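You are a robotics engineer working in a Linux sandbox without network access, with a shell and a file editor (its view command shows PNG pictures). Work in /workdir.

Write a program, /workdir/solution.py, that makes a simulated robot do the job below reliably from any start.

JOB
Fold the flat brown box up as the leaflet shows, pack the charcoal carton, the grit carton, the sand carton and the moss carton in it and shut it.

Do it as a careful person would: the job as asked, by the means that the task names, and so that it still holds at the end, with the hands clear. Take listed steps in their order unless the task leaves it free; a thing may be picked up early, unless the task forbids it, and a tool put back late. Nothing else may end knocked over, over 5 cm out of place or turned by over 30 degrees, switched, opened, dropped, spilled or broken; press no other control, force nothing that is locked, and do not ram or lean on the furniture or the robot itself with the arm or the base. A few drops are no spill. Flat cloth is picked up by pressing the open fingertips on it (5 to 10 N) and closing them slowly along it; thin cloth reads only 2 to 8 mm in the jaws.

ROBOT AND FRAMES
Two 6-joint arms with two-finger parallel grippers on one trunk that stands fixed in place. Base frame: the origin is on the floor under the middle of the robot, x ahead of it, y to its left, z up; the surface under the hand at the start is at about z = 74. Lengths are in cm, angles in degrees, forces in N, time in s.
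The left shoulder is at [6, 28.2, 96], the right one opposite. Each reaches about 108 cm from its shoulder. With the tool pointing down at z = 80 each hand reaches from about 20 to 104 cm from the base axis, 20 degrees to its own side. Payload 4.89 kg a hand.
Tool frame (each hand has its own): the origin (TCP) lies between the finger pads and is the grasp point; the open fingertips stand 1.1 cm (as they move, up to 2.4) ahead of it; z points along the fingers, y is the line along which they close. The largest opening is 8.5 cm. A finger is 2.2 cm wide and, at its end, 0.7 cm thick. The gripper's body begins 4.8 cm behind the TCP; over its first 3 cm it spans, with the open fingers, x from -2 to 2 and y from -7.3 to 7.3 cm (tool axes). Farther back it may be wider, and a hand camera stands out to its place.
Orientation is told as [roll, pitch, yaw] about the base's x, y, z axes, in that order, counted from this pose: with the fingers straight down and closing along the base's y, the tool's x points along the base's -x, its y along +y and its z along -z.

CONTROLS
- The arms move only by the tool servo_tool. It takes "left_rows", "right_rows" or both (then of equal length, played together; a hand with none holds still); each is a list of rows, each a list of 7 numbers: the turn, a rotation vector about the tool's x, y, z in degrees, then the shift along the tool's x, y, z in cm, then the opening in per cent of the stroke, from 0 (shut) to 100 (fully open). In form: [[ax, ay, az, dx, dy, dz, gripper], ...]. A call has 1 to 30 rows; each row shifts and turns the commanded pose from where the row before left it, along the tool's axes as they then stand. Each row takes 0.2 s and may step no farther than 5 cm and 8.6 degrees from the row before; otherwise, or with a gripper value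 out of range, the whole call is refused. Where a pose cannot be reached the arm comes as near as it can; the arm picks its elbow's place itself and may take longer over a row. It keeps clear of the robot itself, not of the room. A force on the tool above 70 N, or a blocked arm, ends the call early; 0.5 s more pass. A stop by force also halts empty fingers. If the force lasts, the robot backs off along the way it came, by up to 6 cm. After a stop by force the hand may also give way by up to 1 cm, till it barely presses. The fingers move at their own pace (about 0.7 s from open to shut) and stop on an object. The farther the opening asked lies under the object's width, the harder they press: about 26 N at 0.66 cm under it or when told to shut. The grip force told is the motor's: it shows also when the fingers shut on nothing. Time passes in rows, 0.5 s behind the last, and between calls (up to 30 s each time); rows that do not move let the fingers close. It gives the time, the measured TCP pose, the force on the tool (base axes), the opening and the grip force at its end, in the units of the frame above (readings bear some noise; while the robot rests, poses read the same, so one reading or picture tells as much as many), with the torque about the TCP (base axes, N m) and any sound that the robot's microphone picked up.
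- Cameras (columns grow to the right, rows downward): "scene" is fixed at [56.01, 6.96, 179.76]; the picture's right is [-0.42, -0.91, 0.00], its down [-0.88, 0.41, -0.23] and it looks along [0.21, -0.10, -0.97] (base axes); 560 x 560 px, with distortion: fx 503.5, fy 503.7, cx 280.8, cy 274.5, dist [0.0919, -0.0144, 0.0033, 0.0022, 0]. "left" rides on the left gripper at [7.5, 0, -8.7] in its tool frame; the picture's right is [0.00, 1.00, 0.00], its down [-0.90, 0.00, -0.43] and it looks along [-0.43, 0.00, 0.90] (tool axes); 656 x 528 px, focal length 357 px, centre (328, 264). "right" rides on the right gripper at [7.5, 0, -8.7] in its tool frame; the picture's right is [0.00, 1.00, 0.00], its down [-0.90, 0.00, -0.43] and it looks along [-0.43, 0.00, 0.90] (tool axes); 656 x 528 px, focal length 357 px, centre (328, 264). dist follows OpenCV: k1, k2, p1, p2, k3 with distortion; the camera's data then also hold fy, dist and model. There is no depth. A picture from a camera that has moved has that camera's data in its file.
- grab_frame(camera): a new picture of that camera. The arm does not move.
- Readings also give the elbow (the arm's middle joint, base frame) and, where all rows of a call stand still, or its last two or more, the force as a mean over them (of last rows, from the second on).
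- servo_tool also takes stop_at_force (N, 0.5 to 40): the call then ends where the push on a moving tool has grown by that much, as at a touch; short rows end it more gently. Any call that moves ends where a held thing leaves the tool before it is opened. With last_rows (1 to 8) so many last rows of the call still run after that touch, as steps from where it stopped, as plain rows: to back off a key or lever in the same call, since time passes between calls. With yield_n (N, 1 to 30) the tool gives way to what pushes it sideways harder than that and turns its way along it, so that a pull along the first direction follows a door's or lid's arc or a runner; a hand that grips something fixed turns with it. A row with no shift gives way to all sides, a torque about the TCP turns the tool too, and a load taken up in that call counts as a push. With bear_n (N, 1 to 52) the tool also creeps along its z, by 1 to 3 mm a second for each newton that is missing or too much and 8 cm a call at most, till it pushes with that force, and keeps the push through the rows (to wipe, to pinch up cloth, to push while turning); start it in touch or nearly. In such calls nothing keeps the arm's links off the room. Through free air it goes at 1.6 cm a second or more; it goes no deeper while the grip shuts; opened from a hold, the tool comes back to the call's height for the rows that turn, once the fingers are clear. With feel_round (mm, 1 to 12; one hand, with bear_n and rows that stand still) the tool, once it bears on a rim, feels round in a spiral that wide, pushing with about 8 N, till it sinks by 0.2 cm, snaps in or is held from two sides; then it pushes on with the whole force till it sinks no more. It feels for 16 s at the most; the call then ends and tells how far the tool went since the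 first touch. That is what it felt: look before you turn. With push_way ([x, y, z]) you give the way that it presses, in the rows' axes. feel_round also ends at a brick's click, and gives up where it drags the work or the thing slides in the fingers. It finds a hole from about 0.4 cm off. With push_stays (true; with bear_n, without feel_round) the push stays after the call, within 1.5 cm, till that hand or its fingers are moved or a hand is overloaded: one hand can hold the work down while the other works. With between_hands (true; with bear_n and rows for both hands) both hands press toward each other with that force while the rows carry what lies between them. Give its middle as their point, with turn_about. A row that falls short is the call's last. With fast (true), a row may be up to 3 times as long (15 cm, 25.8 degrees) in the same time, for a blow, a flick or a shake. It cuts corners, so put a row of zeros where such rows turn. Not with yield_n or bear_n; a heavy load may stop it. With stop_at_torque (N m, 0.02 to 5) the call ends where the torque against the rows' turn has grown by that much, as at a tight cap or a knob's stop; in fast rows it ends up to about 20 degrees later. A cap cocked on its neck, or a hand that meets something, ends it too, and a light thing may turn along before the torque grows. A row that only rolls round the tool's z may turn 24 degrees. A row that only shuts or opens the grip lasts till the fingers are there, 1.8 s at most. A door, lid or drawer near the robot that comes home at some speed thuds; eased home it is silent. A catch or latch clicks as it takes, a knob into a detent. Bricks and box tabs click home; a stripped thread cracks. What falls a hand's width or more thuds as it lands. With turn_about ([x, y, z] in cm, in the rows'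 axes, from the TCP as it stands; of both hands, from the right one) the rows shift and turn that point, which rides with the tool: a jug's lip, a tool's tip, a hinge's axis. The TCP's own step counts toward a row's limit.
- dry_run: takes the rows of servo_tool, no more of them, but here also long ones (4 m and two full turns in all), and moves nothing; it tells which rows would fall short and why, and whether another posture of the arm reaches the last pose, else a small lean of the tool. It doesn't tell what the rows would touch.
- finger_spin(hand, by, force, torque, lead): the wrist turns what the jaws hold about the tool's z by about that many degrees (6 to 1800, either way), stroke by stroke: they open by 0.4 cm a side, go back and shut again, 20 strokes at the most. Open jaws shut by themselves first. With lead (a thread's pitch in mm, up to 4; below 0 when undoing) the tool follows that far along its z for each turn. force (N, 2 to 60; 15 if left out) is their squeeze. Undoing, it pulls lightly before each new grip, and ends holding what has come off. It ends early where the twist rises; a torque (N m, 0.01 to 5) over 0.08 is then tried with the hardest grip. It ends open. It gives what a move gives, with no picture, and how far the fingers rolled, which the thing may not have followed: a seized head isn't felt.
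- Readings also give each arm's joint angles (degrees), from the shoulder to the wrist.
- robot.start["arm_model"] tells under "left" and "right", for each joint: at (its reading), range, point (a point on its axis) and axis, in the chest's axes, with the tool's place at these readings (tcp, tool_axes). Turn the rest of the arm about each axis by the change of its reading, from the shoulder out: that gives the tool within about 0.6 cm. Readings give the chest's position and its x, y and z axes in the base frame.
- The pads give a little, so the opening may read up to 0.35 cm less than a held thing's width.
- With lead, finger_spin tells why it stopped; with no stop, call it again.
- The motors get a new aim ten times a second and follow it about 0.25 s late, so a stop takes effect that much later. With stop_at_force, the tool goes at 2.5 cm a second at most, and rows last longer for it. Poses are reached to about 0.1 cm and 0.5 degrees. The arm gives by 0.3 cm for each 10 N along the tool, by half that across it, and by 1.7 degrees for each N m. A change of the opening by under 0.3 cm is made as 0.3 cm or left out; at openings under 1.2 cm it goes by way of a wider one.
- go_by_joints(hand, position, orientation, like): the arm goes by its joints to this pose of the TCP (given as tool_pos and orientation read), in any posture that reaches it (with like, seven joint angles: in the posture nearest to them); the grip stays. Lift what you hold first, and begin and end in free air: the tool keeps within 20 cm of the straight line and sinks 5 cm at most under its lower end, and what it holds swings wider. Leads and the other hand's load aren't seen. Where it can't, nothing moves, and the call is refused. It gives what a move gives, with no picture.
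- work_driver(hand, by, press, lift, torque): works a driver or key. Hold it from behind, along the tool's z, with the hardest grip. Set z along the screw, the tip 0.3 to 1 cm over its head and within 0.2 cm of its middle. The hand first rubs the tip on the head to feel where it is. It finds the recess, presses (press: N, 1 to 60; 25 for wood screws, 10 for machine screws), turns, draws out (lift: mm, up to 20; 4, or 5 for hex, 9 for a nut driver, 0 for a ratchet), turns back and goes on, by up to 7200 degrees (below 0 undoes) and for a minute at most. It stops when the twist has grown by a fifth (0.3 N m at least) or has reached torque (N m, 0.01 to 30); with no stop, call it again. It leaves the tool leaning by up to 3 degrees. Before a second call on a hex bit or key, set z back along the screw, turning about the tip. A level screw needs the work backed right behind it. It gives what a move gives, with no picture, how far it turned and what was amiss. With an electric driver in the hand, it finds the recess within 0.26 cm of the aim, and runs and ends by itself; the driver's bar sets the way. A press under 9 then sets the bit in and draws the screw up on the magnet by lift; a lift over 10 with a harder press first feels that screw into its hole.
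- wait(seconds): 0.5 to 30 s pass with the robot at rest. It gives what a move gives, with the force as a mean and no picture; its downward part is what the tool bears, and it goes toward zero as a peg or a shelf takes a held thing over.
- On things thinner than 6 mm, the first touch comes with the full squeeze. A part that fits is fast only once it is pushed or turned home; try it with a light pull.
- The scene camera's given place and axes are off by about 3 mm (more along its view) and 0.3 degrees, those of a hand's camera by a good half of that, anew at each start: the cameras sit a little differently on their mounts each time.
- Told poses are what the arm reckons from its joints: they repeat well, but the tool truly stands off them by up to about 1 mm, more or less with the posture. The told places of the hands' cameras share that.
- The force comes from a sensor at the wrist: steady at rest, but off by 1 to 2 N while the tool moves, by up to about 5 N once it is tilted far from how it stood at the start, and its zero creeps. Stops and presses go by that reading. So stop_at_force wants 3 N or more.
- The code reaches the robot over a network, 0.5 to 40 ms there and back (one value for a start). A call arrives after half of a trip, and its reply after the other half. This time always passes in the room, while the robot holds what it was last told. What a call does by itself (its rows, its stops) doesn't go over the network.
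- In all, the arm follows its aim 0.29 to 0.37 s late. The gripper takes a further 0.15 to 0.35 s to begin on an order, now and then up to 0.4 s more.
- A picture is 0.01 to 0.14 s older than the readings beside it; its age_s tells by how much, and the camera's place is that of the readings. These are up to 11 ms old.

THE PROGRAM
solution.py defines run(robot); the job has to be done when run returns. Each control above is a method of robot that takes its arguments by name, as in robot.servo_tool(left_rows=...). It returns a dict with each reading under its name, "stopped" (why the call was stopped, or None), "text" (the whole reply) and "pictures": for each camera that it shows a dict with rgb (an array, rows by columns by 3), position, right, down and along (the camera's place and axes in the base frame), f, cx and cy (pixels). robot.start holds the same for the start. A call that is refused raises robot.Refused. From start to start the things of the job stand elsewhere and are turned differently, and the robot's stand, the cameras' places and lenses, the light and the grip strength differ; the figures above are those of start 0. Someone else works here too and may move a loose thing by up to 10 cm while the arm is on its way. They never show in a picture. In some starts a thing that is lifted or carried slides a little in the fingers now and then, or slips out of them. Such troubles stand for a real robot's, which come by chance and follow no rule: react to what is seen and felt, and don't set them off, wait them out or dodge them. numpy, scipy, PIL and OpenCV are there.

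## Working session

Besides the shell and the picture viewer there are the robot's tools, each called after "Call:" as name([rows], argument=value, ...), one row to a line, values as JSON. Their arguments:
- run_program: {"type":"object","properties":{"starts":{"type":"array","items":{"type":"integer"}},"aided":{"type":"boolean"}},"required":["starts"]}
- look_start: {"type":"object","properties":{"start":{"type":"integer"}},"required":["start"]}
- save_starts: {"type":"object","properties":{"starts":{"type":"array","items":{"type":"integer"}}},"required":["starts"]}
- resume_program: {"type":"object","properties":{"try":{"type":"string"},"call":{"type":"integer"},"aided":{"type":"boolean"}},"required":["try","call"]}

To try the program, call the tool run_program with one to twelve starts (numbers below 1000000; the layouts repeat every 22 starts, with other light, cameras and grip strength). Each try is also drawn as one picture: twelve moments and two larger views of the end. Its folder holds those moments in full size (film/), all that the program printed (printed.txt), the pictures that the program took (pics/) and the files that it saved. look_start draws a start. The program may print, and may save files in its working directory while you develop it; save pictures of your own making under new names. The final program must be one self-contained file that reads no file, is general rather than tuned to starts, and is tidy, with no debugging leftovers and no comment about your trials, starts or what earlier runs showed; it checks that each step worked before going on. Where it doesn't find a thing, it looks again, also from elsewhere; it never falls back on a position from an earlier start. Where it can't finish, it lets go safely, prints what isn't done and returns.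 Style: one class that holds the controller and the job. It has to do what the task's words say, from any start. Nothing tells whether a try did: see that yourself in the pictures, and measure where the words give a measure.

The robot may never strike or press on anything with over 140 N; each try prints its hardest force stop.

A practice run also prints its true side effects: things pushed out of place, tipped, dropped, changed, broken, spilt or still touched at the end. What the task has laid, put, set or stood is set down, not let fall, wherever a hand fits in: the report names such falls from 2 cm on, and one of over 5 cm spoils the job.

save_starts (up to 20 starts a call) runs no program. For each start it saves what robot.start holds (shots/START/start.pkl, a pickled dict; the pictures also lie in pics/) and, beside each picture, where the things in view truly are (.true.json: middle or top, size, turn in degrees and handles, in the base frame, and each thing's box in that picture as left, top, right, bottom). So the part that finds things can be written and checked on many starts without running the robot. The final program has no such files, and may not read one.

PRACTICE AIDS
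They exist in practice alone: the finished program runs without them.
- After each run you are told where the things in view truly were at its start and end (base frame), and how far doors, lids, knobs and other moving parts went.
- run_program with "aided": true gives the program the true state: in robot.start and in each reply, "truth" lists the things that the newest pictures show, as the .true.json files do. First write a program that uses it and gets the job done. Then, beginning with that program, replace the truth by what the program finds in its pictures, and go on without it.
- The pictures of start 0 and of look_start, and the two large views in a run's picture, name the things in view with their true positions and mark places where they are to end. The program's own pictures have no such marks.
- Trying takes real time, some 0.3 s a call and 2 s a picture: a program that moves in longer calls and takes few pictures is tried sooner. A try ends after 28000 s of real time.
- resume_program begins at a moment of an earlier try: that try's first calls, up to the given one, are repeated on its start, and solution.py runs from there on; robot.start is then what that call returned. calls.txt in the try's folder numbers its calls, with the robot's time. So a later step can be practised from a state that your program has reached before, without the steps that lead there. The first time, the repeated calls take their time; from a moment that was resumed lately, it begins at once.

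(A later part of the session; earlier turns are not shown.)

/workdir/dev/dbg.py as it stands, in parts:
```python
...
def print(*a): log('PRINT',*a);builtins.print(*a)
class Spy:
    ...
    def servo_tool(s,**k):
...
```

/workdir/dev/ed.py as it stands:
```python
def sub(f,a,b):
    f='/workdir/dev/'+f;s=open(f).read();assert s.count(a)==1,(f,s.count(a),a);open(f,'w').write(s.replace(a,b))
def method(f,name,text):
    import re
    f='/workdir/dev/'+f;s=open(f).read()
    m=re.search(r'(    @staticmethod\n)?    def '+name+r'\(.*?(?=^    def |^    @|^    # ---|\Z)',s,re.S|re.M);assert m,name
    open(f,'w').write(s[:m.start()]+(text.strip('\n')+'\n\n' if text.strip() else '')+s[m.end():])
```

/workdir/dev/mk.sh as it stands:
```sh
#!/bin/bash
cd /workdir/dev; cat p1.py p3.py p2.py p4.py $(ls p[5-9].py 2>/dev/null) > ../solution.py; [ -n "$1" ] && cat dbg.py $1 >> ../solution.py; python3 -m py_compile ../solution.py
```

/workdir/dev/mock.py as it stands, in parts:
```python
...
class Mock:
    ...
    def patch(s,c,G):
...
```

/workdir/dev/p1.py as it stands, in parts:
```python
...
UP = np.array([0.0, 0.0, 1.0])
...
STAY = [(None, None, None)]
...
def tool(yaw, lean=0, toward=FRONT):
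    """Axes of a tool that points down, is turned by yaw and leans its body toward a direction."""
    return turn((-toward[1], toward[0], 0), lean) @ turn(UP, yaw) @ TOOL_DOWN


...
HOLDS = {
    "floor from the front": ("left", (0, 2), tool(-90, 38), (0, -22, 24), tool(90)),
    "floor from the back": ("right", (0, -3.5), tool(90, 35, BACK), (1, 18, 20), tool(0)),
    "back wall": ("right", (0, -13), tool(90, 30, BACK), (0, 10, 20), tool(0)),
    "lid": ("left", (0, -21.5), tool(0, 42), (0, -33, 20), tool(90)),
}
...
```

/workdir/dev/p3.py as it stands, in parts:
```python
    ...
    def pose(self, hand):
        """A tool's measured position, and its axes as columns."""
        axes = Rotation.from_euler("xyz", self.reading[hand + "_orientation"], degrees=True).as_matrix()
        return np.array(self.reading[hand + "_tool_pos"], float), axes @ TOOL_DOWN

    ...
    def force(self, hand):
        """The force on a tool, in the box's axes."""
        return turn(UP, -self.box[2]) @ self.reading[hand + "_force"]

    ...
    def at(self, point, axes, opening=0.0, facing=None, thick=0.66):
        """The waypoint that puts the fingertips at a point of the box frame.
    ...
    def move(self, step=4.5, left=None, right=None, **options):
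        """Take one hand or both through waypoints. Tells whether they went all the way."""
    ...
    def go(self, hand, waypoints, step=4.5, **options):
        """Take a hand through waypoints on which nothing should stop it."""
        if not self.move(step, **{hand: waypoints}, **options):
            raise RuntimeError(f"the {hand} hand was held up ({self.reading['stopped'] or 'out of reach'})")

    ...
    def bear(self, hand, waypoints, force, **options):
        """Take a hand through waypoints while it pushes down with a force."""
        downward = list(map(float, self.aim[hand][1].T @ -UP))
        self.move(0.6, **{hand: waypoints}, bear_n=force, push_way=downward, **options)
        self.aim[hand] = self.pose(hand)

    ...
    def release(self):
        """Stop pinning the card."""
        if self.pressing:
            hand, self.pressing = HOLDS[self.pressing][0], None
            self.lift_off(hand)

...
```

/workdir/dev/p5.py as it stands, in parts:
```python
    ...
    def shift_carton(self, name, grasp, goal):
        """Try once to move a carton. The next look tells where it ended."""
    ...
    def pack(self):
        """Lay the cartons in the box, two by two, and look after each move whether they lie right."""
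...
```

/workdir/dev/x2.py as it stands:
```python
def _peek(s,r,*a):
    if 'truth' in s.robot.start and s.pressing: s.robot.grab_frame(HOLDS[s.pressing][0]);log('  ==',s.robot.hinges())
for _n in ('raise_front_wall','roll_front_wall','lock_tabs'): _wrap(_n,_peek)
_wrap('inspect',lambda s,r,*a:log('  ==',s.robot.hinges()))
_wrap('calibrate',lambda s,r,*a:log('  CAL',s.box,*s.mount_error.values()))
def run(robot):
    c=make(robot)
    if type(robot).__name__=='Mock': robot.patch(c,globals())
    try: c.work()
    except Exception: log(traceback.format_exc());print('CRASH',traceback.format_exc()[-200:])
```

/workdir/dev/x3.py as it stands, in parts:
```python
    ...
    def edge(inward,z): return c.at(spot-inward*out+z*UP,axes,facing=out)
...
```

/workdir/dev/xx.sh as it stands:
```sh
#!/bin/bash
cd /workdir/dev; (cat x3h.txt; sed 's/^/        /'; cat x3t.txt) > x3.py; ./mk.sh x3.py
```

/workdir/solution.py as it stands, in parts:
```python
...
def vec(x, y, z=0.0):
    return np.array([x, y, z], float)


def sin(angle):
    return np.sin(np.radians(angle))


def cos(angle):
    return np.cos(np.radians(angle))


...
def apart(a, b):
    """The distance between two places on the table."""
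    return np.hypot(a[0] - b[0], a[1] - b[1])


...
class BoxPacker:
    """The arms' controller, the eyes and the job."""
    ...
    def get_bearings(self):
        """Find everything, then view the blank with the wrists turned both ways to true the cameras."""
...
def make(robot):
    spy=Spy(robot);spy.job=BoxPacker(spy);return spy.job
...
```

```bash
cd /workdir/dev && grep -B1 STEP ../runs/078_start1101/log.txt | grep -v '^--' | paste - - | cut -c1-150 | awk 'NR<14 || NR%16==0'
```

```text
6 t=44  r [-14.66  -1.04  -0.64] F[-19.2  -3.    4.4] w0.0 pin[ 5  3 33] 	   STEP 0.4 0 -1 True [0.52 1.9  0.93]
13 t=55  r [-14.67  -1.04  -0.65] F[-18.9  -2.8   4.2] w0.0 pin[ 4  2 34] 	   STEP 0.15 0 -1 True [-0.16  1.83  0.9 ]
20 t=65  r [-14.63  -1.06  -0.62] F[-18.3  -3.1   5.2] w0.0 pin[ 4  2 34] 	   STEP 0.4 1.6 -1 True [1.97 2.25 0.91]
27 t=74  r [-14.63  -1.04  -0.59] F[-19.   -2.2   7. ] w0.0 pin[ 5  1 34] 	   STEP 0.4 0 -1 True [0.2  2.11 0.91]
35 t=88  r [14.54 -1.01  0.03] F[11.1  0.1  7.6] w0.0 pin[-5  3 36] 	   STEP 0.15 0 1 True [-0.25  2.18  0.89]
42 t=98  r [14.47 -1.01  0.03] F[8.9 0.1 8.7] w0.0 pin[-7  4 35] 	   STEP 0.4 1.6 1 True [1.66 1.79 0.9 ]
49 t=108  r [14.51 -0.99  0.03] F[10.1 -0.2  5.8] w0.0 pin[-7  4 37] 	   STEP 0.4 0 1 True [0.25 1.69 0.9 ]
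56 t=118  r [14.48 -0.96  0.04] F[11.7 -0.2  5.3] w0.0 pin[-7  3 37] 	   STEP 0.15 0 1 True [0.17 1.73 0.91]
63 t=128  r [14.51 -0.99  0.03] F[12.1  1.   5.8] w0.0 pin[-7  3 35] 	   STEP 0.4 1.6 1 True [1.91 1.96 0.9 ]
70 t=138  r [14.46 -0.95  0.03] F[10.8  0.4  6. ] w0.0 pin[-7  4 35] 	   STEP 0.4 0 1 True [-0.2   1.89  0.9 ]
77 t=149  r [14.47 -0.94  0.05] F[12.2  0.6  4.5] w0.0 pin[-7  4 36] 	   STEP 0.15 0 1 True [-0.35  1.83  0.91]
84 t=158  r [14.5  -0.94  0.04] F[12.9  1.4  3.6] w0.0 pin[-7  5 35] 	   STEP 0.4 1.6 1 True [1.72 2.11 0.9 ]
91 t=169  r [14.45 -0.97  0.04] F[11.5  1.   5.9] w0.0 pin[-7  4 35] 	   STEP 0.4 0 1 True [-0.02  1.93  0.91]
112 t=199  r [14.43 -0.96  0.04] F[13.1  1.   4.4] w0.0 pin[-7  3 36] 	   STEP 0.4 0 1 True [0.19 1.92 0.92]
224 t=361  r [13.94 -0.97  0.33] F[ 3.2 -1.   6.3] w0.0 pin[-6  3 35] 	   STEP 0.15 0 1 True [-0.25  2.03  0.92]
336 t=524  r [13.82 -1.    0.31] F[ 3.6 -0.5  7.5] w0.0 pin[-7  2 35] 	   STEP 0.4 1.6 1 True [1.93 2.25 0.9 ]
448 t=686  r [13.67 -0.97  0.32] F[3.1 1.1 7.4] w0.0 pin[-6  3 35] 	   STEP 0.4 0 1 True [0.21 1.79 0.88]
560 t=850  r [13.57 -1.01  0.33] F[3.4 0.9 8.1] w0.0 pin[-8  3 35] 	   STEP 0.15 0 1 True [0.36 1.76 0.9 ]
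672 t=1011  r [14.49 -1.04  0.01] F[12.1  1.   9.7] w0.0 pin[-8  3 36] 	   STEP 0.4 1.6 1 True [1.43 2.06 0.9 ]
784 t=1172  r [14.45 -1.07  0.05] F[14.7  0.9  8.4] w0.0 pin[-7  3 37] 	   STEP 0.4 0 1 True [-0.34  1.68  0.9 ]
896 t=1335  r [14.43 -1.07  0.05] F[19.3  1.3  8. ] w0.0 pin[-8  3 36] 	   STEP 0.15 0 1 True [0.   1.96 0.9 ]
1008 t=1498  r [14.37 -1.05  0.04] F[22.8  1.9 10.9] w0.0 pin[-7  4 35] 	   STEP 0.4 1.6 1 True [1.48 2.14 0.9 ]
1120 t=1660  r [14.35 -1.11  0.03] F[25.4  1.3 10.4] w0.0 pin[-8  3 35] 	   STEP 0.4 0 1 True [-0.24  2.23  0.9 ]
1232 t=1822  r [14.23 -1.22  0.05] F[26.5  1.8  8.6] w0.0 pin[-11   3  36] 	   STEP 0.15 0 1 True [0.21 1.76 0.91]
1344 t=1985  r [14.41 -1.04  0.09] F[15.7  2.3  2.7] w0.0 pin[-10   2  37] 	   STEP 0.4 1.6 1 True [1.92 1.81 0.89]
1456 t=2147  r [13.85 -1.07  0.33] F[ 1.7 -0.1  4.4] w0.0 pin[-8  2 34] 	   STEP 0.4 0 1 True [0.35 2.19 0.89]
```

```bash
cd /workdir/dev && ./xx.sh <<'E'
ok=c.move(0.2,right=[edge(0.54,-0.6)]*2);print(ok,c.force('left'),c.force('right'))
E
```

```text
(no output)
```

Call:
resume_program(try="073_start1101", call=24)

```text
start 1101: the program ran to its end; ended at 37 s after 1 calls; force stops 1, the hardest at 70 N; side effects: kit box is still touched; picture: runs/079_start1101/film.png
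truly, at the start (base frame, cm): flat brown box middle [73.1, -14.1, 74.1], turned -170.0 degrees; charcoal carton middle [69.2, 13.2, 75.0], turned -4.0 degrees; flat brown box inside top [73.1, -14.2, 74.3], turned -170.0 degrees; grit carton middle [81.9, 13.0, 75.0], turned 149.0 degrees; sand carton middle [68.2, 25.5, 75.0], turned -3.0 degrees; moss carton middle [100.3, 4.1, 75.0], turned -60.0 degrees; corner post middle [81.8, 36.5, 81.9], turned -90.0 degrees; finial middle [72.8, 33.4, 75.4], turned -90.0 degrees; finial middle [68.2, 33.4, 75.4], turned -90.0 degrees; corner post middle [86.4, 36.5, 81.9], turned -90.0 degrees; finial middle [72.8, 38.0, 75.4], turned -90.0 degrees; finial middle [68.2, 38.0, 75.4], turned -90.0 degrees; corner post middle [91.0, 36.5, 81.9], turned -90.0 degrees; post holder middle [88.7, 36.5, 75.1], turned -90.0 degrees; top frame middle [72.2, 52.2, 74.5], turned -90.0 degrees; corner post middle [95.6, 36.5, 81.9], turned -90.0 degrees
truly, at the end (base frame, cm): flat brown box middle [69.6, -17.5, 74.2], turned -178.0 degrees; flat brown box inside top [69.6, -17.7, 74.3], turned -178.0 degrees; grit carton middle [81.9, 13.0, 75.0], turned 149.0 degrees; moss carton middle [100.3, 4.1, 75.0], turned -60.0 degrees; flat brown box right side middle [58.2, -17.8, 74.1], turned to -0.2 degrees (shut 90.0, open 0.0); flat brown box front wall middle [69.2, -6.2, 74.2], turned to 0.0 degrees (shut 90.0, open 0.0); flat brown box wall top middle [69.1, -3.2, 74.2], turned to 0.2 degrees (shut 90.0, open 0.0); flat brown box right back ear middle [58.6, -29.1, 74.1], turned to 0.1 degrees (shut 90.0, open 0.0); flat brown box left side middle [80.9, -17.2, 74.2], turned to 0.2 degrees (shut 90.0, open 0.0); flat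 brown box right front ear middle [57.9, -6.6, 74.1], turned to 0.1 degrees (shut 90.0, open 0.0); flat brown box back wall middle [69.9, -28.8, 74.2], turned to -0.0 degrees (shut 90.0, open 0.0); flat brown box left back ear middle [81.2, -28.4, 74.2], turned to 0.1 degrees (shut 90.0, open 0.0); flat brown box right lid wing middle [60.0, -40.3, 74.2], turned to 0.4 degrees (shut 90.0, open 0.0); flat brown box lid middle [70.2, -39.6, 74.2], turned to -0.0 degrees (shut 90.0, open 0.0); flat brown box left lid wing middle [80.5, -39.6, 74.2], turned to 0.7 degrees (shut 90.0, open 0.0); flat brown box lid flap middle [70.5, -49.9, 74.2], turned to 0.4 degrees (shut 90.0, open 0.0)
truly, parts that move: flat brown box right side turns from 90 (shut) to 0 (open) degrees: 0.2 at the start, -0.2 to 0.2 on the way, -0.2 at the end; flat brown box front wall turns from 90 (shut) to 0 (open) degrees: 0 at the start, 0 to 0 on the way, 0 at the end; flat brown box wall top turns from 90 (shut) to 0 (open) degrees: 0.2 at the start, 0.2 to 0.2 on the way, 0.2 at the end; flat brown box right back ear turns from 90 (shut) to 0 (open) degrees: 0 at the start, 0 to 0.1 on the way, 0.1 at the end; flat brown box left side turns from 90 (shut) to 0 (open) degrees: 0.2 at the start, 0.2 to 0.2 on the way, 0.2 at the end; flat brown box right front ear turns from 90 (shut) to 0 (open) degrees: 0.1 at the start, 0.1 to 0.1 on the way, 0.1 at the end; flat brown box back wall turns from 90 (shut) to 0 (open) degrees: 0.1 at the start, -0 to 0.1 on the way, -0 at the end; flat brown box left back ear turns from 90 (shut) to 0 (open) degrees: 0 at the start, 0 to 0.1 on the way, 0.1 at the end
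False [1.24 1.37 4.9 ] [-0.11 -0.2   0.4 ]
```

Call:
resume_program(try="073_start1108", call=29)

```text
start 1108: the program ran to its end; ended at 47 s after 1 calls; force stops 0; side effects: kit box is still touched; kit box right side is still touched; picture: runs/080_start1108/film.png
truly, at the start (base frame, cm): flat brown box middle [75.6, -1.2, 74.1], turned -162.0 degrees; charcoal carton middle [71.0, 27.0, 75.0], turned 168.0 degrees; flat brown box inside top [75.7, -1.4, 74.3], turned -162.0 degrees; grit carton middle [85.0, 31.0, 75.0], turned -104.0 degrees; sand carton middle [101.7, 23.0, 75.0], turned -171.0 degrees; moss carton middle [91.0, 17.3, 75.0], turned 6.0 degrees; flat brown box right back ear middle [68.4, -15.5, 74.1], turned to 0.0 degrees (shut 90.0, open 0.0); flat brown box right side middle [64.9, -4.8, 74.1], turned to -0.0 degrees (shut 90.0, open 0.0); finial middle [68.2, 43.4, 75.4], turned -90.0 degrees; flat brown box right lid wing middle [72.9, -25.8, 74.1], turned to 0.0 degrees (shut 90.0, open 0.0); finial middle [72.8, 43.4, 75.4], turned -90.0 degrees; flat brown box back wall middle [79.2, -12.0, 74.1], turned to -0.0 degrees (shut 90.0, open 0.0); flat brown box inner wall middle [70.2, 15.1, 74.1], turned to -0.0 degrees (shut 90.0, open 0.0); flat brown box right front ear middle [61.4, 5.9, 74.1], turned to -0.0 degrees (shut 90.0, open 0.0); flat brown box wall top middle [71.1, 12.3, 74.1], turned to -0.0 degrees (shut 90.0, open 0.0); flat brown box lid middle [82.5, -22.3, 74.1], turned to 0.0 degrees (shut 90.0, open 0.0)
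truly, at the end (base frame, cm): flat brown box middle [69.2, -4.2, 74.2], turned -180.0 degrees; charcoal carton middle [71.0, 27.0, 75.0], turned 168.0 degrees; flat brown box inside top [69.2, -4.4, 74.3], turned -180.0 degrees; grit carton middle [85.0, 31.0, 75.0], turned -104.0 degrees; sand carton middle [101.7, 23.0, 75.0], turned -171.0 degrees; moss carton middle [91.0, 17.3, 75.0], turned 6.0 degrees; flat brown box right side middle [57.9, -4.3, 74.1], turned to -1.2 degrees (shut 90.0, open 0.0); flat brown box front wall middle [69.1, 7.1, 74.2], turned to 0.0 degrees (shut 90.0, open 0.0); flat brown box right back ear middle [57.9, -15.5, 74.1], turned to 0.6 degrees (shut 90.0, open 0.0); flat brown box wall top middle [69.1, 10.1, 74.2], turned to 0.3 degrees (shut 90.0, open 0.0); flat brown box left side middle [80.5, -4.2, 74.2], turned to 0.2 degrees (shut 90.0, open 0.0); flat brown box right front ear middle [57.8, 7.0, 74.1], turned to 0.2 degrees (shut 90.0, open 0.0); flat brown box inner wall middle [69.1, 13.0, 74.2], turned to 0.1 degrees (shut 90.0, open 0.0); flat brown box left front ear middle [80.4, 7.0, 74.2], turned to 0.2 degrees (shut 90.0, open 0.0); flat brown box back wall middle [69.2, -15.6, 74.2], turned to 0.0 degrees (shut 90.0, open 0.0); flat brown box left back ear middle [80.5, -15.5, 74.2], turned to 0.0 degrees (shut 90.0, open 0.0)
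truly, parts that move: flat brown box right back ear turns from 90 (shut) to 0 (open) degrees: 0 at the start, 0 to 0.6 on the way, 0.6 at the end; flat brown box right side turns from 90 (shut) to 0 (open) degrees: -0 at the start, -1.2 to 0.2 on the way, -1.2 at the end; flat brown box right lid wing turns from 90 (shut) to 0 (open) degrees: 0 at the start, 0 to 0.4 on the way, 0.4 at the end; flat brown box back wall turns from 90 (shut) to 0 (open) degrees: -0 at the start, -0.1 to -0 on the way, 0 at the end; flat brown box inner wall turns from 90 (shut) to 0 (open) degrees: -0 at the start, -0 to 0.1 on the way, 0.1 at the end; flat brown box right front ear turns from 90 (shut) to 0 (open) degrees: -0 at the start, -0 to 0.2 on the way, 0.2 at the end; flat brown box wall top turns from 90 (shut) to 0 (open) degrees: -0 at the start, -0 to 0.3 on the way, 0.3 at the end; flat brown box lid turns from 90 (shut) to 0 (open) degrees: 0 at the start, 0 to 0.1 on the way, 0 at the end
True [-2.08  2.31 34.2 ] [-16.93  -4.18   4.4 ]
```

```bash
cd /workdir/dev && ./xx.sh <<'E'
ok=c.move(0.4,left=[(c.aim['left'][0]+0.001*UP,None,None)],right=[edge(0.54,-0.6)]*2);print(ok,c.force('left'),c.force('right'),'still pressing' in c.reading['text'],c.reading['stopped'])
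E
```

```text
(no output)
```

Call:
resume_program(try="073_start1101", call=24)

```text
start 1101: the program ran to its end; ended at 36 s after 1 calls; force stops 1, the hardest at 70 N; side effects: kit box is still touched; picture: runs/081_start1101/film.png
truly, at the start (base frame, cm): flat brown box middle [73.1, -14.1, 74.1], turned -170.0 degrees; charcoal carton middle [69.2, 13.2, 75.0], turned -4.0 degrees; flat brown box inside top [73.1, -14.2, 74.3], turned -170.0 degrees; grit carton middle [81.9, 13.0, 75.0], turned 149.0 degrees; sand carton middle [68.2, 25.5, 75.0], turned -3.0 degrees; moss carton middle [100.3, 4.1, 75.0], turned -60.0 degrees; corner post middle [81.8, 36.5, 81.9], turned -90.0 degrees; finial middle [72.8, 33.4, 75.4], turned -90.0 degrees; finial middle [68.2, 33.4, 75.4], turned -90.0 degrees; corner post middle [86.4, 36.5, 81.9], turned -90.0 degrees; finial middle [72.8, 38.0, 75.4], turned -90.0 degrees; finial middle [68.2, 38.0, 75.4], turned -90.0 degrees; corner post middle [91.0, 36.5, 81.9], turned -90.0 degrees; post holder middle [88.7, 36.5, 75.1], turned -90.0 degrees; top frame middle [72.2, 52.2, 74.5], turned -90.0 degrees; corner post middle [95.6, 36.5, 81.9], turned -90.0 degrees
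truly, at the end (base frame, cm): flat brown box middle [69.7, -17.5, 74.2], turned -178.0 degrees; flat brown box inside top [69.7, -17.7, 74.3], turned -178.0 degrees; grit carton middle [81.9, 13.0, 75.0], turned 149.0 degrees; moss carton middle [100.3, 4.1, 75.0], turned -60.0 degrees; flat brown box right side middle [58.4, -17.9, 74.1], turned to -0.1 degrees (shut 90.0, open 0.0); flat brown box front wall middle [69.3, -6.2, 74.2], turned to 0.1 degrees (shut 90.0, open 0.0); flat brown box right back ear middle [58.8, -29.1, 74.2], turned to 0.1 degrees (shut 90.0, open 0.0); flat brown box left side middle [81.0, -17.1, 74.2], turned to 0.2 degrees (shut 90.0, open 0.0); flat brown box right front ear middle [58.0, -6.6, 74.2], turned to 0.1 degrees (shut 90.0, open 0.0); flat brown box back wall middle [70.1, -28.8, 74.2], turned to 0.0 degrees (shut 90.0, open 0.0); flat brown box left back ear middle [81.3, -28.4, 74.2], turned to 0.1 degrees (shut 90.0, open 0.0); flat brown box right lid wing middle [60.2, -40.3, 74.2], turned to 0.4 degrees (shut 90.0, open 0.0); flat brown box lid middle [70.4, -39.6, 74.2], turned to -0.0 degrees (shut 90.0, open 0.0); flat brown box left lid wing middle [80.7, -39.6, 74.2], turned to 0.7 degrees (shut 90.0, open 0.0); flat brown box lid flap middle [70.7, -49.9, 74.2], turned to 0.4 degrees (shut 90.0, open 0.0); leaflet middle [112.3, -25.7, 87.3], turned -74.0 degrees
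truly, parts that move: flat brown box right side turns from 90 (shut) to 0 (open) degrees: 0.2 at the start, -0.1 to 0.2 on the way, -0.1 at the end; flat brown box front wall turns from 90 (shut) to 0 (open) degrees: 0 at the start, 0 to 0.1 on the way, 0.1 at the end; flat brown box wall top turns from 90 (shut) to 0 (open) degrees: 0.2 at the start, 0.2 to 0.2 on the way, 0.2 at the end; flat brown box right back ear turns from 90 (shut) to 0 (open) degrees: 0 at the start, 0 to 0.1 on the way, 0.1 at the end; flat brown box left side turns from 90 (shut) to 0 (open) degrees: 0.2 at the start, 0.2 to 0.2 on the way, 0.2 at the end; flat brown box right front ear turns from 90 (shut) to 0 (open) degrees: 0.1 at the start, 0.1 to 0.1 on the way, 0.1 at the end; flat brown box back wall turns from 90 (shut) to 0 (open) degrees: 0.1 at the start, 0 to 0.1 on the way, 0 at the end; flat brown box left back ear turns from 90 (shut) to 0 (open) degrees: 0 at the start, 0 to 0.1 on the way, 0.1 at the end
False [1.43 1.16 5.  ] [-0.09  0.4  -0.2 ] False stopped in row 4 (left hand): the force on the tool passed its limit at 70 N (the readings are from after the stop); the commanded pose is now the measured one
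```

```bash
cd /workdir/dev && ./xx.sh <<'E'
import collections
c.move(right=[edge(-2,-0.6),edge(-2,3)])
H='floor from the front';H0=HOLDS[H];S=collections.Counter();N=collections.Counter()
for k in range(16):
    off=(0,2.5)[k%2]
    if k:
        ax=tool(-90+off,38)
        c.release();c.go('left',[c.at((0,2,2),ax,facing=UP)]);c.go('left',[c.at((0,2,.6),ax,facing=UP)]);c.bear('left',STAY*5,35);c.pressing=H
    for j in range(3):
        rows=[[0,0,(0.02,-0.04,0.02)[j]*(1 if k%4<2 else -1),0,(0.1 if (i+2)%10<5 else -0.1),0,0] for i in range(30)]
        r=c.robot.servo_tool(left_rows=rows);N[off]+=1
        if r['stopped']: S[off]+=1;break
    c.aim['left']=c.pose('left')
print(S,N)
E
```

```text
(no output)
```

Call:
resume_program(try="073_start1101", call=24)

```text
start 1101: the program ran to its end; ended at 442 s after 109 calls; force stops 0; side effects: kit box is still touched; picture: runs/082_start1101/film.png
truly, at the start (base frame, cm): flat brown box middle [73.1, -14.1, 74.1], turned -170.0 degrees; charcoal carton middle [69.2, 13.2, 75.0], turned -4.0 degrees; flat brown box inside top [73.1, -14.2, 74.3], turned -170.0 degrees; grit carton middle [81.9, 13.0, 75.0], turned 149.0 degrees; sand carton middle [68.2, 25.5, 75.0], turned -3.0 degrees; moss carton middle [100.3, 4.1, 75.0], turned -60.0 degrees; corner post middle [81.8, 36.5, 81.9], turned -90.0 degrees; finial middle [72.8, 33.4, 75.4], turned -90.0 degrees; finial middle [68.2, 33.4, 75.4], turned -90.0 degrees; corner post middle [86.4, 36.5, 81.9], turned -90.0 degrees; finial middle [72.8, 38.0, 75.4], turned -90.0 degrees; finial middle [68.2, 38.0, 75.4], turned -90.0 degrees; corner post middle [91.0, 36.5, 81.9], turned -90.0 degrees; post holder middle [88.7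, 36.5, 75.1], turned -90.0 degrees; top frame middle [72.2, 52.2, 74.5], turned -90.0 degrees; corner post middle [95.6, 36.5, 81.9], turned -90.0 degrees
truly, at the end (base frame, cm): flat brown box middle [70.6, -18.0, 74.1], turned -179.0 degrees; flat brown box inside top [70.6, -18.2, 74.3], turned -179.0 degrees; grit carton middle [81.9, 13.0, 75.0], turned 149.0 degrees; moss carton middle [100.3, 4.1, 75.0], turned -60.0 degrees; flat brown box front wall middle [70.4, -6.7, 74.2], turned to 0.1 degrees (shut 90.0, open 0.0); flat brown box right side middle [59.3, -18.3, 74.2], turned to 0.2 degrees (shut 90.0, open 0.0); flat brown box wall top middle [70.3, -3.7, 74.2], turned to 0.1 degrees (shut 90.0, open 0.0); flat brown box left side middle [81.9, -17.7, 74.2], turned to 0.2 degrees (shut 90.0, open 0.0); flat brown box inner wall middle [70.2, -0.7, 74.2], turned to -0.0 degrees (shut 90.0, open 0.0); flat brown box right back ear middle [59.6, -29.5, 74.2], turned to 0.0 degrees (shut 90.0, open 0.0); flat brown box back wall middle [70.9, -29.3, 74.1], turned to 0.0 degrees (shut 90.0, open 0.0); flat brown box left back ear middle [82.2, -29.0, 74.2], turned to 0.0 degrees (shut 90.0, open 0.0); flat brown box right lid wing middle [60.9, -40.7, 74.2], turned to 0.3 degrees (shut 90.0, open 0.0); flat brown box lid middle [71.2, -40.1, 74.2], turned to -0.0 degrees (shut 90.0, open 0.0); flat brown box left lid wing middle [81.4, -40.2, 74.2], turned to 0.5 degrees (shut 90.0, open 0.0); flat brown box lid flap middle [71.4, -50.4, 74.2], turned to 0.3 degrees (shut 90.0, open 0.0)
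truly, parts that move: flat brown box right side turns from 90 (shut) to 0 (open) degrees: 0.2 at the start, 0.2 to 0.2 on the way, 0.2 at the end; flat brown box front wall turns from 90 (shut) to 0 (open) degrees: 0 at the start, 0 to 0.1 on the way, 0.1 at the end; flat brown box wall top turns from 90 (shut) to 0 (open) degrees: 0.2 at the start, 0.1 to 0.2 on the way, 0.1 at the end; flat brown box right back ear turns from 90 (shut) to 0 (open) degrees: 0 at the start, 0 to 0 on the way, 0 at the end; flat brown box left side turns from 90 (shut) to 0 (open) degrees: 0.2 at the start, 0.2 to 0.2 on the way, 0.2 at the end; flat brown box right front ear turns from 90 (shut) to 0 (open) degrees: 0.1 at the start, 0.1 to 0.1 on the way, 0.1 at the end; flat brown box back wall turns from 90 (shut) to 0 (open) degrees: 0.1 at the start, 0 to 0.1 on the way, 0 at the end; flat brown box left back ear turns from 90 (shut) to 0 (open) degrees: 0 at the start, 0 to 0 on the way, 0 at the end
Counter() Counter({0: 24, 2.5: 24})
```

```bash
cd /workdir/dev; grep "t=[0-9]*  l" ../runs/082_start1101/log.txt | grep -v "F\[[ -]*[01]\.[0-9 ]*[ -]*[01]\.[0-9 ]*[ -]*[01]\." | cut -c1-110 | head -30
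```

```text
2 t=43  l [-0.06  1.98  0.91] F[-4.   1.6 35.3] w0.0 
3 t=50  l [-0.01  1.97  0.91] F[-4.   1.5 34.8] w0.0 
4 t=56  l [-0.    1.97  0.91] F[-4.4  1.4 34.6] w0.0 
9 t=69  l [0.07 1.97 0.91] F[-6.5  3.  34. ] w0.0 
10 t=75  l [0.1  1.95 0.91] F[-2.8  3.4 33.5] w0.0 
11 t=82  l [0.12 1.94 0.91] F[-3.5  1.1 33.3] w0.0 
14 t=86  l [0.02 2.01 1.27] F[ 1.3 -0.4  2.5] w0.0 
16 t=94  l [0.1  1.97 0.91] F[-3.7  3.8 35.1] w0.0 
17 t=101  l [0.12 1.95 0.92] F[-4.3  2.6 34.9] w0.0 
18 t=108  l [0.15 1.96 0.91] F[-3.1  4.  35. ] w0.0 
21 t=112  l [0.02 1.96 1.27] F[ 1.6 -0.1  2.5] w0.0 
23 t=120  l [0.07 1.94 0.88] F[-4.   1.7 33.4] w0.0 
24 t=127  l [0.07 1.93 0.88] F[-4.5  2.  33. ] w0.0 
25 t=133  l [0.11 1.93 0.91] F[-3.9  1.5 33.2] w0.0 
30 t=146  l [0.08 1.94 0.91] F[-3.8  1.3 33.7] w0.0 
31 t=152  l [0.11 1.94 0.91] F[-4.   1.1 33.7] w0.0 
32 t=159  l [0.13 1.93 0.91] F[-4.3  1.1 34.1] w0.0 
37 t=171  l [0.06 1.93 0.91] F[-6.4  3.  33.9] w0.0 
38 t=178  l [0.11 1.92 0.9 ] F[-3.3  1.9 33.5] w0.0 
39 t=185  l [0.13 1.89 0.93] F[-3.5  1.4 33.3] w0.0 
41 t=188  l [0.1  2.01 2.78] F[0.8 0.1 2. ] w0.0 
42 t=189  l [0.08 2.02 1.28] F[ 1.7 -0.3  2. ] w0.0 
44 t=197  l [0.17 2.   0.9 ] F[-3.6  1.4 33.7] w0.0 
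45 t=204  l [0.18 1.98 0.92] F[-4.   1.5 33.6] w0.0 
46 t=210  l [0.2  1.98 0.91] F[-3.8  1.2 33.9] w0.0 
48 t=214  l [-0.01  1.98  2.7 ] F[1.3 0.3 2.3] w0.0 
51 t=223  l [0.08 1.97 0.9 ] F[-6.1  5.8 35.3] w0.0 
52 t=230  l [0.08 1.96 0.9 ] F[-3.3  3.6 35.3] w0.0 
53 t=236  l [0.08 1.96 0.92] F[-3.4  3.6 34.9] w0.0 
58 t=248  l [0.09 1.9  0.91] F[-4.1  0.9 33.4] w0.0 
```

```bash
cd /workdir/dev && cat mock.py allmock.sh; ./mk.sh; awk 'length>120{print FILENAME":"FNR": "length}' ../solution.py; diff final_v1.py ../solution.py
```

```text
import sys,os,json,importlib.util
from kin import *
from common import load,truth
class Mock:
    class Refused(Exception): pass
    def __init__(s,n):
        s.start=load(n);s.T=truth(n);s.start['truth']=list(s.T.values());s.F=min(t['centre'][1] for c in ['scene','left','right'] for t in json.load(open(f'/workdir/shots/{n}/pics/000_{c}.true.json'))['things'] if t['name']=='finial');s.n=0;s.t=0;s.st={};s.mock=True
        if len(sys.argv)>3: s.T['flat brown box'].update(centre=[float(sys.argv[2]),float(sys.argv[3]),74.15],yaw=180)
        for h in('left','right'):
            s.st[h]=dict(p=np.array(s.start[h+'_tool_pos']),R=Rot.from_euler('xyz',s.start[h+'_orientation'],degrees=True).as_matrix()@R0,g=100,q=np.array(s.start[h+'_joint angles'])[IDX])
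    def reply(s):
        r=dict(s.start,pictures={},time_s=round(s.t,1),text='')
        for h,d in s.st.items():
            r[h+'_tool_pos']=list(d['p']);r[h+'_orientation']=list(Rot.from_matrix(d['R']@R0).as_euler('xyz',degrees=True));r[h+'_width']=d['g']*.085
            q=list(d['q']);q.insert(2,0);r[h+'_joint angles']=q
        f=sys._getframe();seen=[]
        while f:
            n,L=f.f_code.co_name,f.f_locals
            if n=='raise_front_wall' and 'zero' in L: r['left_force']=[0,5,0]
            if n=='raise_back_wall': r['left_force']=[0,0,10]
            if n=='press': r[L['hand']+'_force']=[0,0,35]
            if n=='lift_edge' and 'zero' in L: r[L['hand']+'_force']=list(L['out']*20)
            if n=='roll_front_wall' and 'pull' in L: r['left_width']=.9
            if n=='pick' and 'position' in L: r[L['hand']+'_width']=L['span']
            seen.append(n);f=f.f_back
        return r
    def servo_tool(s,left_rows=None,right_rows=None,**kw):
        s.n+=1;rows={h:r for h,r in(('left',left_rows),('right',right_rows)) if r};n=len(next(iter(rows.values())));assert 1<=n<=30 and all(len(r)==n for r in rows.values())
        worst=99;err=0;el=180;low=999;w5=1;wall=99;tab=99
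        for i in range(n):
            for h in rows:
                r=np.array(rows[h][i]);d=s.st[h];assert np.linalg.norm(r[:3])<=8.6 and np.linalg.norm(r[3:6])<=5 and 0<=r[6]<=100,r
                d['p']=d['p']+d['R']@r[3:6];d['R']=d['R']@Rot.from_rotvec(r[:3],degrees=True).as_matrix();d['g']=r[6]
                d['q'],e=ik(h,d['p'],d['R'],d['q']);err=max(err,e);el=min(el,d['q'][2]);w5=min(w5,abs(np.sin(np.radians(d['q'][4]))))
            S={h:spheres(h,d['q'],d['g']) for h,d in s.st.items()}
            worst=min(worst,gap(S['left'],S['right']))
            wall=min(wall,(S['right'][:,1]-S['right'][:,3]).min()-s.F+111)
            for a in S.values():
                a=a[(a[:,3]>1.5)&(a[:,0]+a[:,3]>59)]
                if len(a): tab=min(tab,(a[:,2]-a[:,3]).min()-74)
            low=min(low,gap(S['left'],np.array([(x+5*(int(sys.argv[1]) in(4,7,16)),s.F+3.1,z,1) for x in(81.8,86.4,91,95.6) for z in range(75,90,2)])))
        s.t+=.2*n+.5
        if worst<1.2 or err>.1 or el<16 or low<2.5 or w5<.3 or wall<3 or tab<.5:
            import traceback
            st=[f'{f.name}:{f.lineno}' for f in traceback.extract_stack()[3:-3] if f.name!='wrapped']
            print(f'call {s.n} {list(rows)} gap {worst:.1f} err {err:.1f} elbow {el:.0f} post {low:.1f} w5 {w5:.2f} wall {wall:.0f} tab {tab:.1f}',' '.join(st),[d['q'].round().tolist() for d in s.st.values()] if err>.1 else [d['p'].round().tolist() for d in s.st.values()] if worst<1.5 else '')
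        return s.reply()
    def wait(s,seconds): s.t+=seconds;return s.reply()
    def grab_frame(s,camera): return dict(truth=s.start['truth'],pictures={camera:s.start['pictures'][camera]},stopped=None,text='')
    def patch(s,c,G):
        b=s.T['flat brown box'];S=dict(box=np.array([*b['centre'][:2],G['wrap'](b['yaw']-180)]));C={k[:-7]:np.array([*t['centre'][:2],t['yaw']]) for k,t in s.T.items() if 'carton' in k}
        s.c=c;c.look=lambda *a:[None]*len(a);c.calibrate=lambda p:0
        c.mat_near=66.5 if int(sys.argv[1]) in(4,7,16) else 61.8;c.mat_left=s.F-8.3
        def see_box(p,spread=0):
            if c.bench is None: c.box=S['box']
            elif spread==35: c.box=c.box+.8*(c.bench-c.box)
            return True
        def see_cartons(p): c.cartons={k:v.copy() for k,v in C.items()};return True
        c.see_box=see_box;c.see_cartons=see_cartons;c.fit_carton=lambda p,q:(q,0,1)
        f=c.shift_carton
        def shift(n,g,goal): f(n,g,goal);s.notes.append(f"{n[:2]}:{g[0][0]}{np.degrees(np.arcsin(g[1][2,0])):.0f}"+('L' if g[2]>5 else '')+('' if c.in_box(goal) else f'>({goal[0]:.0f},{goal[1]:.0f})'));C[n]=np.array(goal)
        c.shift_carton=shift;s.notes=[];c.clicks=2
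        for k,v in dict(fit=lambda *a:(a[3],99,1),stands=lambda *a,**k:True,hide_packed=lambda p:p,lid_tilt=lambda p:0).items(): setattr(c,k,v)
if __name__=='__main__':
    os.makedirs('/tmp/mock',exist_ok=True);os.chdir('/tmp/mock')
    sp=importlib.util.spec_from_file_location('sol','/workdir/solution.py');m=importlib.util.module_from_spec(sp);sp.loader.exec_module(m)
    r=Mock(int(sys.argv[1]));m.run(r);print(sys.argv[1],'calls',r.n,'t',round(r.t),*r.notes)
for n in $(seq 0 21); do echo $n; done | xargs -P2 -I{} sh -c 'python3 mock.py {} > /tmp/mock_{}.txt 2>&1'; for n in $(seq 0 21); do grep -v -E "The box is|99, 99| calls " /tmp/mock_$n.txt | cut -c1-170 | tail -4 | sed "s/^/$n: /"; done
../solution.py:658: 121
28c28
< GRID = np.stack(np.meshgrid(np.arange(50, 112, CELL), np.arange(-78, 52, CELL), indexing="ij"), -1)
---
> GRID = np.stack(np.meshgrid(np.arange(50, 116, CELL), np.arange(-78, 52, CELL), indexing="ij"), -1)
237a238,243
>     def bear(self, hand, waypoints, force, **options):
>         """Take a hand through waypoints while it pushes down with a force."""
>         downward = list(map(float, self.aim[hand][1].T @ -UP))
>         self.move(0.6, **{hand: waypoints}, bear_n=force, push_way=downward, **options)
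>         self.aim[hand] = self.pose(hand)
> 
243,244c249,250
<         self.move(**{hand: STAY * 5}, bear_n=35, push_stays=True, push_way=list(map(float, self.aim[hand][1].T @ -UP)))
<         self.aim[hand], self.pressing = self.pose(hand), hold
---
>         self.bear(hand, STAY * 5, 35, push_stays=True)
>         self.pressing = hold
247a254,260
>     def lift_off(self, hand):
>         """End a downward push. The arm has given under it, so it first has to unbend."""
>         position, axes = self.aim[hand]
>         self.aim[hand] = (position - 1.8 * UP, axes)
>         self.move(1.2, **{hand: [(position + 6 * UP, None, None)] + STAY})
>         self.aim[hand] = self.pose(hand)
> 
249c262
<         """End a press. The arm has given under it, so it first has to unbend."""
---
>         """Stop pinning the card."""
252,255c265
<             position, axes = self.aim[hand]
<             self.aim[hand] = (position - 1.8 * UP, axes)
<             self.move(1.2, **{hand: [(position + 6 * UP, None, None)] + STAY})
<             self.aim[hand] = self.pose(hand)
---
>             self.lift_off(hand)
550,551c560,561
<         like_card = colour[0] < -0.25 and colour[1] < 0.2
<         return (np.array(place), colour, clarity) if clarity > (0.65 if like_card else 0.5) else None
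---
>         like_card, off_mat = colour[0] < -0.25 and colour[1] < 0.2, place[1] > self.mat_left + 7
>         return (np.array(place), colour, clarity) if clarity > (0.65 if like_card or off_mat else 0.5) else None
554,555c564,565
<         """The carton-shaped things on the mat in one picture, as fit_carton gives them."""
<         low, high, peaks = np.array([self.mat_near - 2, self.box[1] - 26]), np.array([106, self.mat_left + 5]), []
---
>         """The carton-shaped things on or by the mat in one picture, as fit_carton gives them."""
>         low, high, peaks = np.array([self.mat_near - 2, self.box[1] - 26]), np.array([112, self.mat_left + 12]), []
559,560c569,570
<             on_mat = (abs(spots - middle) < half).all(-1)
<             keep = (score == cv2.dilate(score, np.ones((15, 15)))) & (score > 0.3) & on_mat
---
>             in_bounds = (abs(spots - middle) < half).all(-1)
>             keep = (score == cv2.dilate(score, np.ones((15, 15)))) & (score > 0.3) & in_bounds
641,643c651,655
<         """Where the TCP is while the fingers hold a carton that lies at a place."""
<         height = 0.7 + 1.1 * abs(axes[2, 0]) + CARD * self.in_box(place)
<         return vec(*place[:2], TABLE + height) - axes[:, 2] * self.tip_length(span)
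---
>         """Where the TCP is while the fingers hold a carton that lies at a place. With no span they rest on its top."""
>         point = vec(*place[:2], TABLE + 0.7 + 1.1 * abs(axes[2, 0]) + CARD * self.in_box(place))
>         if not span:
>             point += vec(*-1.3 * axes[:2, 2], CARTON[2])
>         return point - axes[:, 2] * self.tip_length(span)
646c658
<         """Whether a hand reaches a carton so, with its wrist in range and off the things beside the mat."""
---
>         """Whether a hand reaches a carton so, with its wrist in range, off the lid and off the things beside the mat."""
657c669
<                 and (hand == "left" or place[1] < self.box[1] + 18))
---
>                 and (hand == "left" or place[1] < self.box[1] + 18 and axes[2, 2] < -cos(45)))
673,675c685,693
<         if not options:
<             raise RuntimeError(f"the {name} carton is out of reach")
<         return sorted(options, key=lambda option: option[0])
---
>         return sorted(options, key=lambda option: option[0]) or [(0, self.fingertip_grasp(name))]
> 
>     def fingertip_grasp(self, name):
>         """A way to put the shut fingertips on a carton that lies too far off to be gripped."""
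>         for lean, hand, way, yaw in product(range(20, 61, 3), HANDS, range(150, 281, 5), (90, -90, 120, -120, 150)):
>             grasp = hand, tool(yaw, lean, (cos(way), sin(way))), 0
>             if self.can_work(grasp, self.cartons[name]):
>                 return grasp
>         raise RuntimeError(f"the {name} carton is out of reach")
719a738,745
>     def drag(self, hand, axes, place, goal):
>         """Slide a carton part of the way to a goal, with the shut fingertips pressed on its top."""
>         start = self.grasp_position(place, axes, 0)
>         end = start + vec(*(goal - place)[:2]) * min(1, 5 / apart(goal, place))
>         self.go(hand, self.over(hand, (start + 0.5 * UP, axes, 0.0), 18) + STAY)
>         self.bear(hand, STAY * 4 + [(end, None, None)], 10)
>         self.lift_off(hand)
> 
732c758,760
<         if self.pick(name, hand, axes, span):
---
>         if not span:
>             self.drag(hand, axes, self.cartons[name], goal)
>         elif self.pick(name, hand, axes, span):
```

```bash
cd /workdir/dev && python3 - <<'E'
from ed import *
sub('p5.py','''"""Whether a hand reaches a carton so, with its wrist in range, off the lid and off the things beside the mat."""''','''"""Whether a hand reaches a carton so, with its wrist in range and off the lid and the things by the mat."""''')
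E
cat > mock2.py <<'E'
from mock import *
os.makedirs('/tmp/mock',exist_ok=True);os.chdir('/tmp/mock')
sp=importlib.util.spec_from_file_location('sol','/workdir/solution.py');m=importlib.util.module_from_spec(sp);sp.loader.exec_module(m)
n=int(sys.argv[1]);seed=int(sys.argv.pop());rng=np.random.default_rng(seed*100+n)
r=Mock(n);c=m.make(r);r.patch(c,m.__dict__);c.get_bearings()
c.box=c.bench+(0.7,10,0);c.creases={**{k:90 for k in m.PANELS if k not in('floor','lid')},'back wall':22}
C={k:v.copy() for k,v in c.cartons.items()}
for k in C:
    for _ in range(300):
        a=rng.uniform(-60,120) if C[k][0]>90 or C[k][1]>c.mat_left-6 else rng.uniform(0,360);p=C[k]+rng.uniform(6,10)*m.vec(m.cos(a),m.sin(a))
        kit=p[1]>c.mat_left+4 and (64<p[0]-(c.mat_near-61.8)<77) or p[1]>c.mat_left+6.5 and p[0]-(c.mat_near-61.8)<101
        if p[0]>c.mat_near+1 and not kit and all(m.apart(p,q)>8 for j,q in C.items() if j!=k) and not(p[0]<c.box[0]+13 and p[1]<c.box[1]+13): C[k]=p;break
def see(p): c.cartons={k:v.copy() for k,v in C.items()};return True
c.see_cartons=see
def shift(k,g,goal):
    m.BoxPacker.shift_carton(c,k,g,goal)
    if not g[2]: r.notes.append(f'drag{g[0][0]}{C[k][:2].round()}');goal=C[k]+m.vec(*(goal-C[k])[:2])*min(1,4/m.apart(goal,C[k]))
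    C[k]=np.array(goal)
c.shift_carton=shift
try: c.pack()
except RuntimeError as e: print('FAIL',e,{k:v.round() for k,v in C.items()},c.mat_left)
print(n,'calls',r.n,*r.notes)
E
./mk.sh x2.py; for n in $(seq 0 21); do echo $n; done | timeout 550 xargs -P2 -I{} sh -c 'python3 mock2.py {} 1 > /tmp/mock_{}.txt 2>&1'; for n in $(seq 0 21); do cut -c1-170 /tmp/mock_$n.txt | tail -5 | sed "s/^/$n: /"; done
```

```text
0: 0 calls 40
1: 1 calls 49
2: call 46 ['left'] gap 47.4 err 0.0 elbow 45 post 0.6 w5 1.00 wall 31 tab 5.6 shift_carton:759 drag:743 bear:241 
2: call 47 ['left'] gap 44.8 err 0.0 elbow 55 post 2.5 w5 1.00 wall 31 tab 6.7 shift_carton:759 drag:744 lift_off:258 
2: call 51 ['left'] gap 30.7 err 0.0 elbow 38 post 0.6 w5 0.99 wall 31 tab 6.2 shift_carton:759 drag:742 go:231 
2: call 52 ['left'] gap 46.9 err 0.0 elbow 54 post 0.6 w5 0.99 wall 31 tab 5.7 shift_carton:759 drag:743 bear:241 
2: 2 calls 65 dragl[98. 18.] dragl[95. 17.]
3: call 15 ['left'] gap 55.5 err 0.0 elbow 61 post 0.5 w5 1.00 wall 21 tab 6.6 shift_carton:760 pick:709 go:231 
3: call 16 ['left'] gap 56.4 err 0.0 elbow 63 post 0.5 w5 1.00 wall 21 tab 4.1 shift_carton:760 pick:710 
3: call 17 ['left'] gap 56.9 err 0.0 elbow 63 post 0.6 w5 1.00 wall 21 tab 4.1 shift_carton:760 pick:712 
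3: call 18 ['left'] gap 12.2 err 0.0 elbow 50 post 0.5 w5 1.00 wall 21 tab 7.3 shift_carton:761 carry:733 
3: 3 calls 40
4: call 41 ['left'] gap 30.7 err 0.0 elbow 19 post 2.2 w5 0.97 wall 29 tab 6.2 shift_carton:759 drag:742 go:231 
4: call 42 ['left'] gap 45.3 err 0.0 elbow 19 post 2.2 w5 0.99 wall 29 tab 5.7 shift_carton:759 drag:743 bear:241 
4: call 49 ['left'] gap 43.4 err 0.0 elbow 19 post 2.0 w5 1.00 wall 29 tab 3.8 shift_carton:760 pick:710 
4: call 50 ['left'] gap 43.9 err 0.0 elbow 20 post 2.0 w5 1.00 wall 29 tab 3.8 shift_carton:760 pick:712 
4: 4 calls 64 dragl[105.  11.]
5: 5 calls 40
6: call 24 ['left'] gap 41.0 err 0.0 elbow 48 post 1.7 w5 0.97 wall 29 tab 6.7 shift_carton:760 pick:709 go:231 
6: call 25 ['left'] gap 42.8 err 0.0 elbow 53 post 1.7 w5 0.97 wall 29 tab 4.2 shift_carton:760 pick:710 
6: call 26 ['left'] gap 43.4 err 0.0 elbow 54 post 2.3 w5 0.97 wall 29 tab 4.2 shift_carton:760 pick:712 
6: call 27 ['left'] gap 10.7 err 0.0 elbow 53 post 2.2 w5 0.96 wall 29 tab 7.4 shift_carton:761 carry:733 
6: 6 calls 40
7: 7 calls 49
8: 8 calls 49
9: 9 calls 40
10: call 6 ['left'] gap 53.4 err 0.0 elbow 79 post 2.0 w5 1.00 wall 22 tab 6.6 shift_carton:760 pick:709 go:231 
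10: call 7 ['left'] gap 54.6 err 0.0 elbow 80 post 2.0 w5 1.00 wall 22 tab 4.1 shift_carton:760 pick:710 
10: call 8 ['left'] gap 55.0 err 0.0 elbow 81 post 2.0 w5 1.00 wall 22 tab 4.1 shift_carton:760 pick:712 
10: call 9 ['left'] gap 11.4 err 0.0 elbow 37 post 2.0 w5 1.00 wall 22 tab 7.3 shift_carton:761 carry:733 
10: 10 calls 49
11: 11 calls 70 dragr[106.  -8.]
12: call 33 ['left'] gap 45.1 err 0.0 elbow 58 post 0.1 w5 0.99 wall 31 tab 6.3 shift_carton:760 pick:709 go:231 
12: call 34 ['left'] gap 46.4 err 0.0 elbow 60 post 0.1 w5 0.99 wall 31 tab 3.8 shift_carton:760 pick:710 
12: call 35 ['left'] gap 46.8 err 0.0 elbow 61 post 0.2 w5 0.99 wall 31 tab 3.8 shift_carton:760 pick:712 
12: call 36 ['left'] gap 39.4 err 0.0 elbow 53 post 0.1 w5 0.99 wall 31 tab 7.0 shift_carton:761 carry:733 
12: 12 calls 79 dragr[105.  -0.]
13: 13 calls 49
14: 14 calls 49
15: call 43 ['left'] gap 45.7 err 0.0 elbow 50 post 1.9 w5 1.00 wall 31 tab 6.7 shift_carton:759 drag:744 lift_off:258 
15: call 47 ['left'] gap 30.7 err 0.0 elbow 38 post 0.5 w5 0.99 wall 31 tab 6.2 shift_carton:759 drag:742 go:231 
15: call 48 ['left'] gap 47.8 err 0.0 elbow 49 post 0.5 w5 0.99 wall 31 tab 5.7 shift_carton:759 drag:743 bear:241 
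15: call 49 ['left'] gap 44.1 err 0.0 elbow 59 post 2.3 w5 0.99 wall 31 tab 6.8 shift_carton:759 drag:744 lift_off:258 
15: 15 calls 61 dragl[100.  18.] dragl[97. 17.]
16: call 7 ['left'] gap 43.9 err 0.0 elbow 61 post 2.2 w5 0.96 wall 29 tab 4.2 shift_carton:760 pick:710 
16: call 8 ['left'] gap 44.4 err 0.0 elbow 62 post 2.3 w5 0.96 wall 29 tab 4.2 shift_carton:760 pick:712 
16: call 9 ['left'] gap 20.5 err 0.0 elbow 47 post 2.4 w5 0.96 wall 29 tab 7.4 shift_carton:761 carry:733 
16: FAIL the grit carton is out of reach {'charcoal': array([ 78., -13., -90.]), 'grit': array([ 108.,    4., -124.]), 'sand': array([81., 21.,  9.]), 'moss': array([72., 16.
16: 16 calls 13
17: 17 calls 40
18: 18 calls 57 dragl[106.  23.]
19: 19 calls 40
20: 20 calls 49
21: call 24 ['left'] gap 38.5 err 0.0 elbow 19 post 1.7 w5 0.97 wall 26 tab 3.5 shift_carton:759 drag:743 bear:241 
21: call 25 ['left'] gap 36.4 err 0.0 elbow 45 post 1.6 w5 0.97 wall 26 tab 4.6 shift_carton:759 drag:744 lift_off:258 
21: 21 calls 61 dragl[107.   8.] dragl[103.  10.]
```

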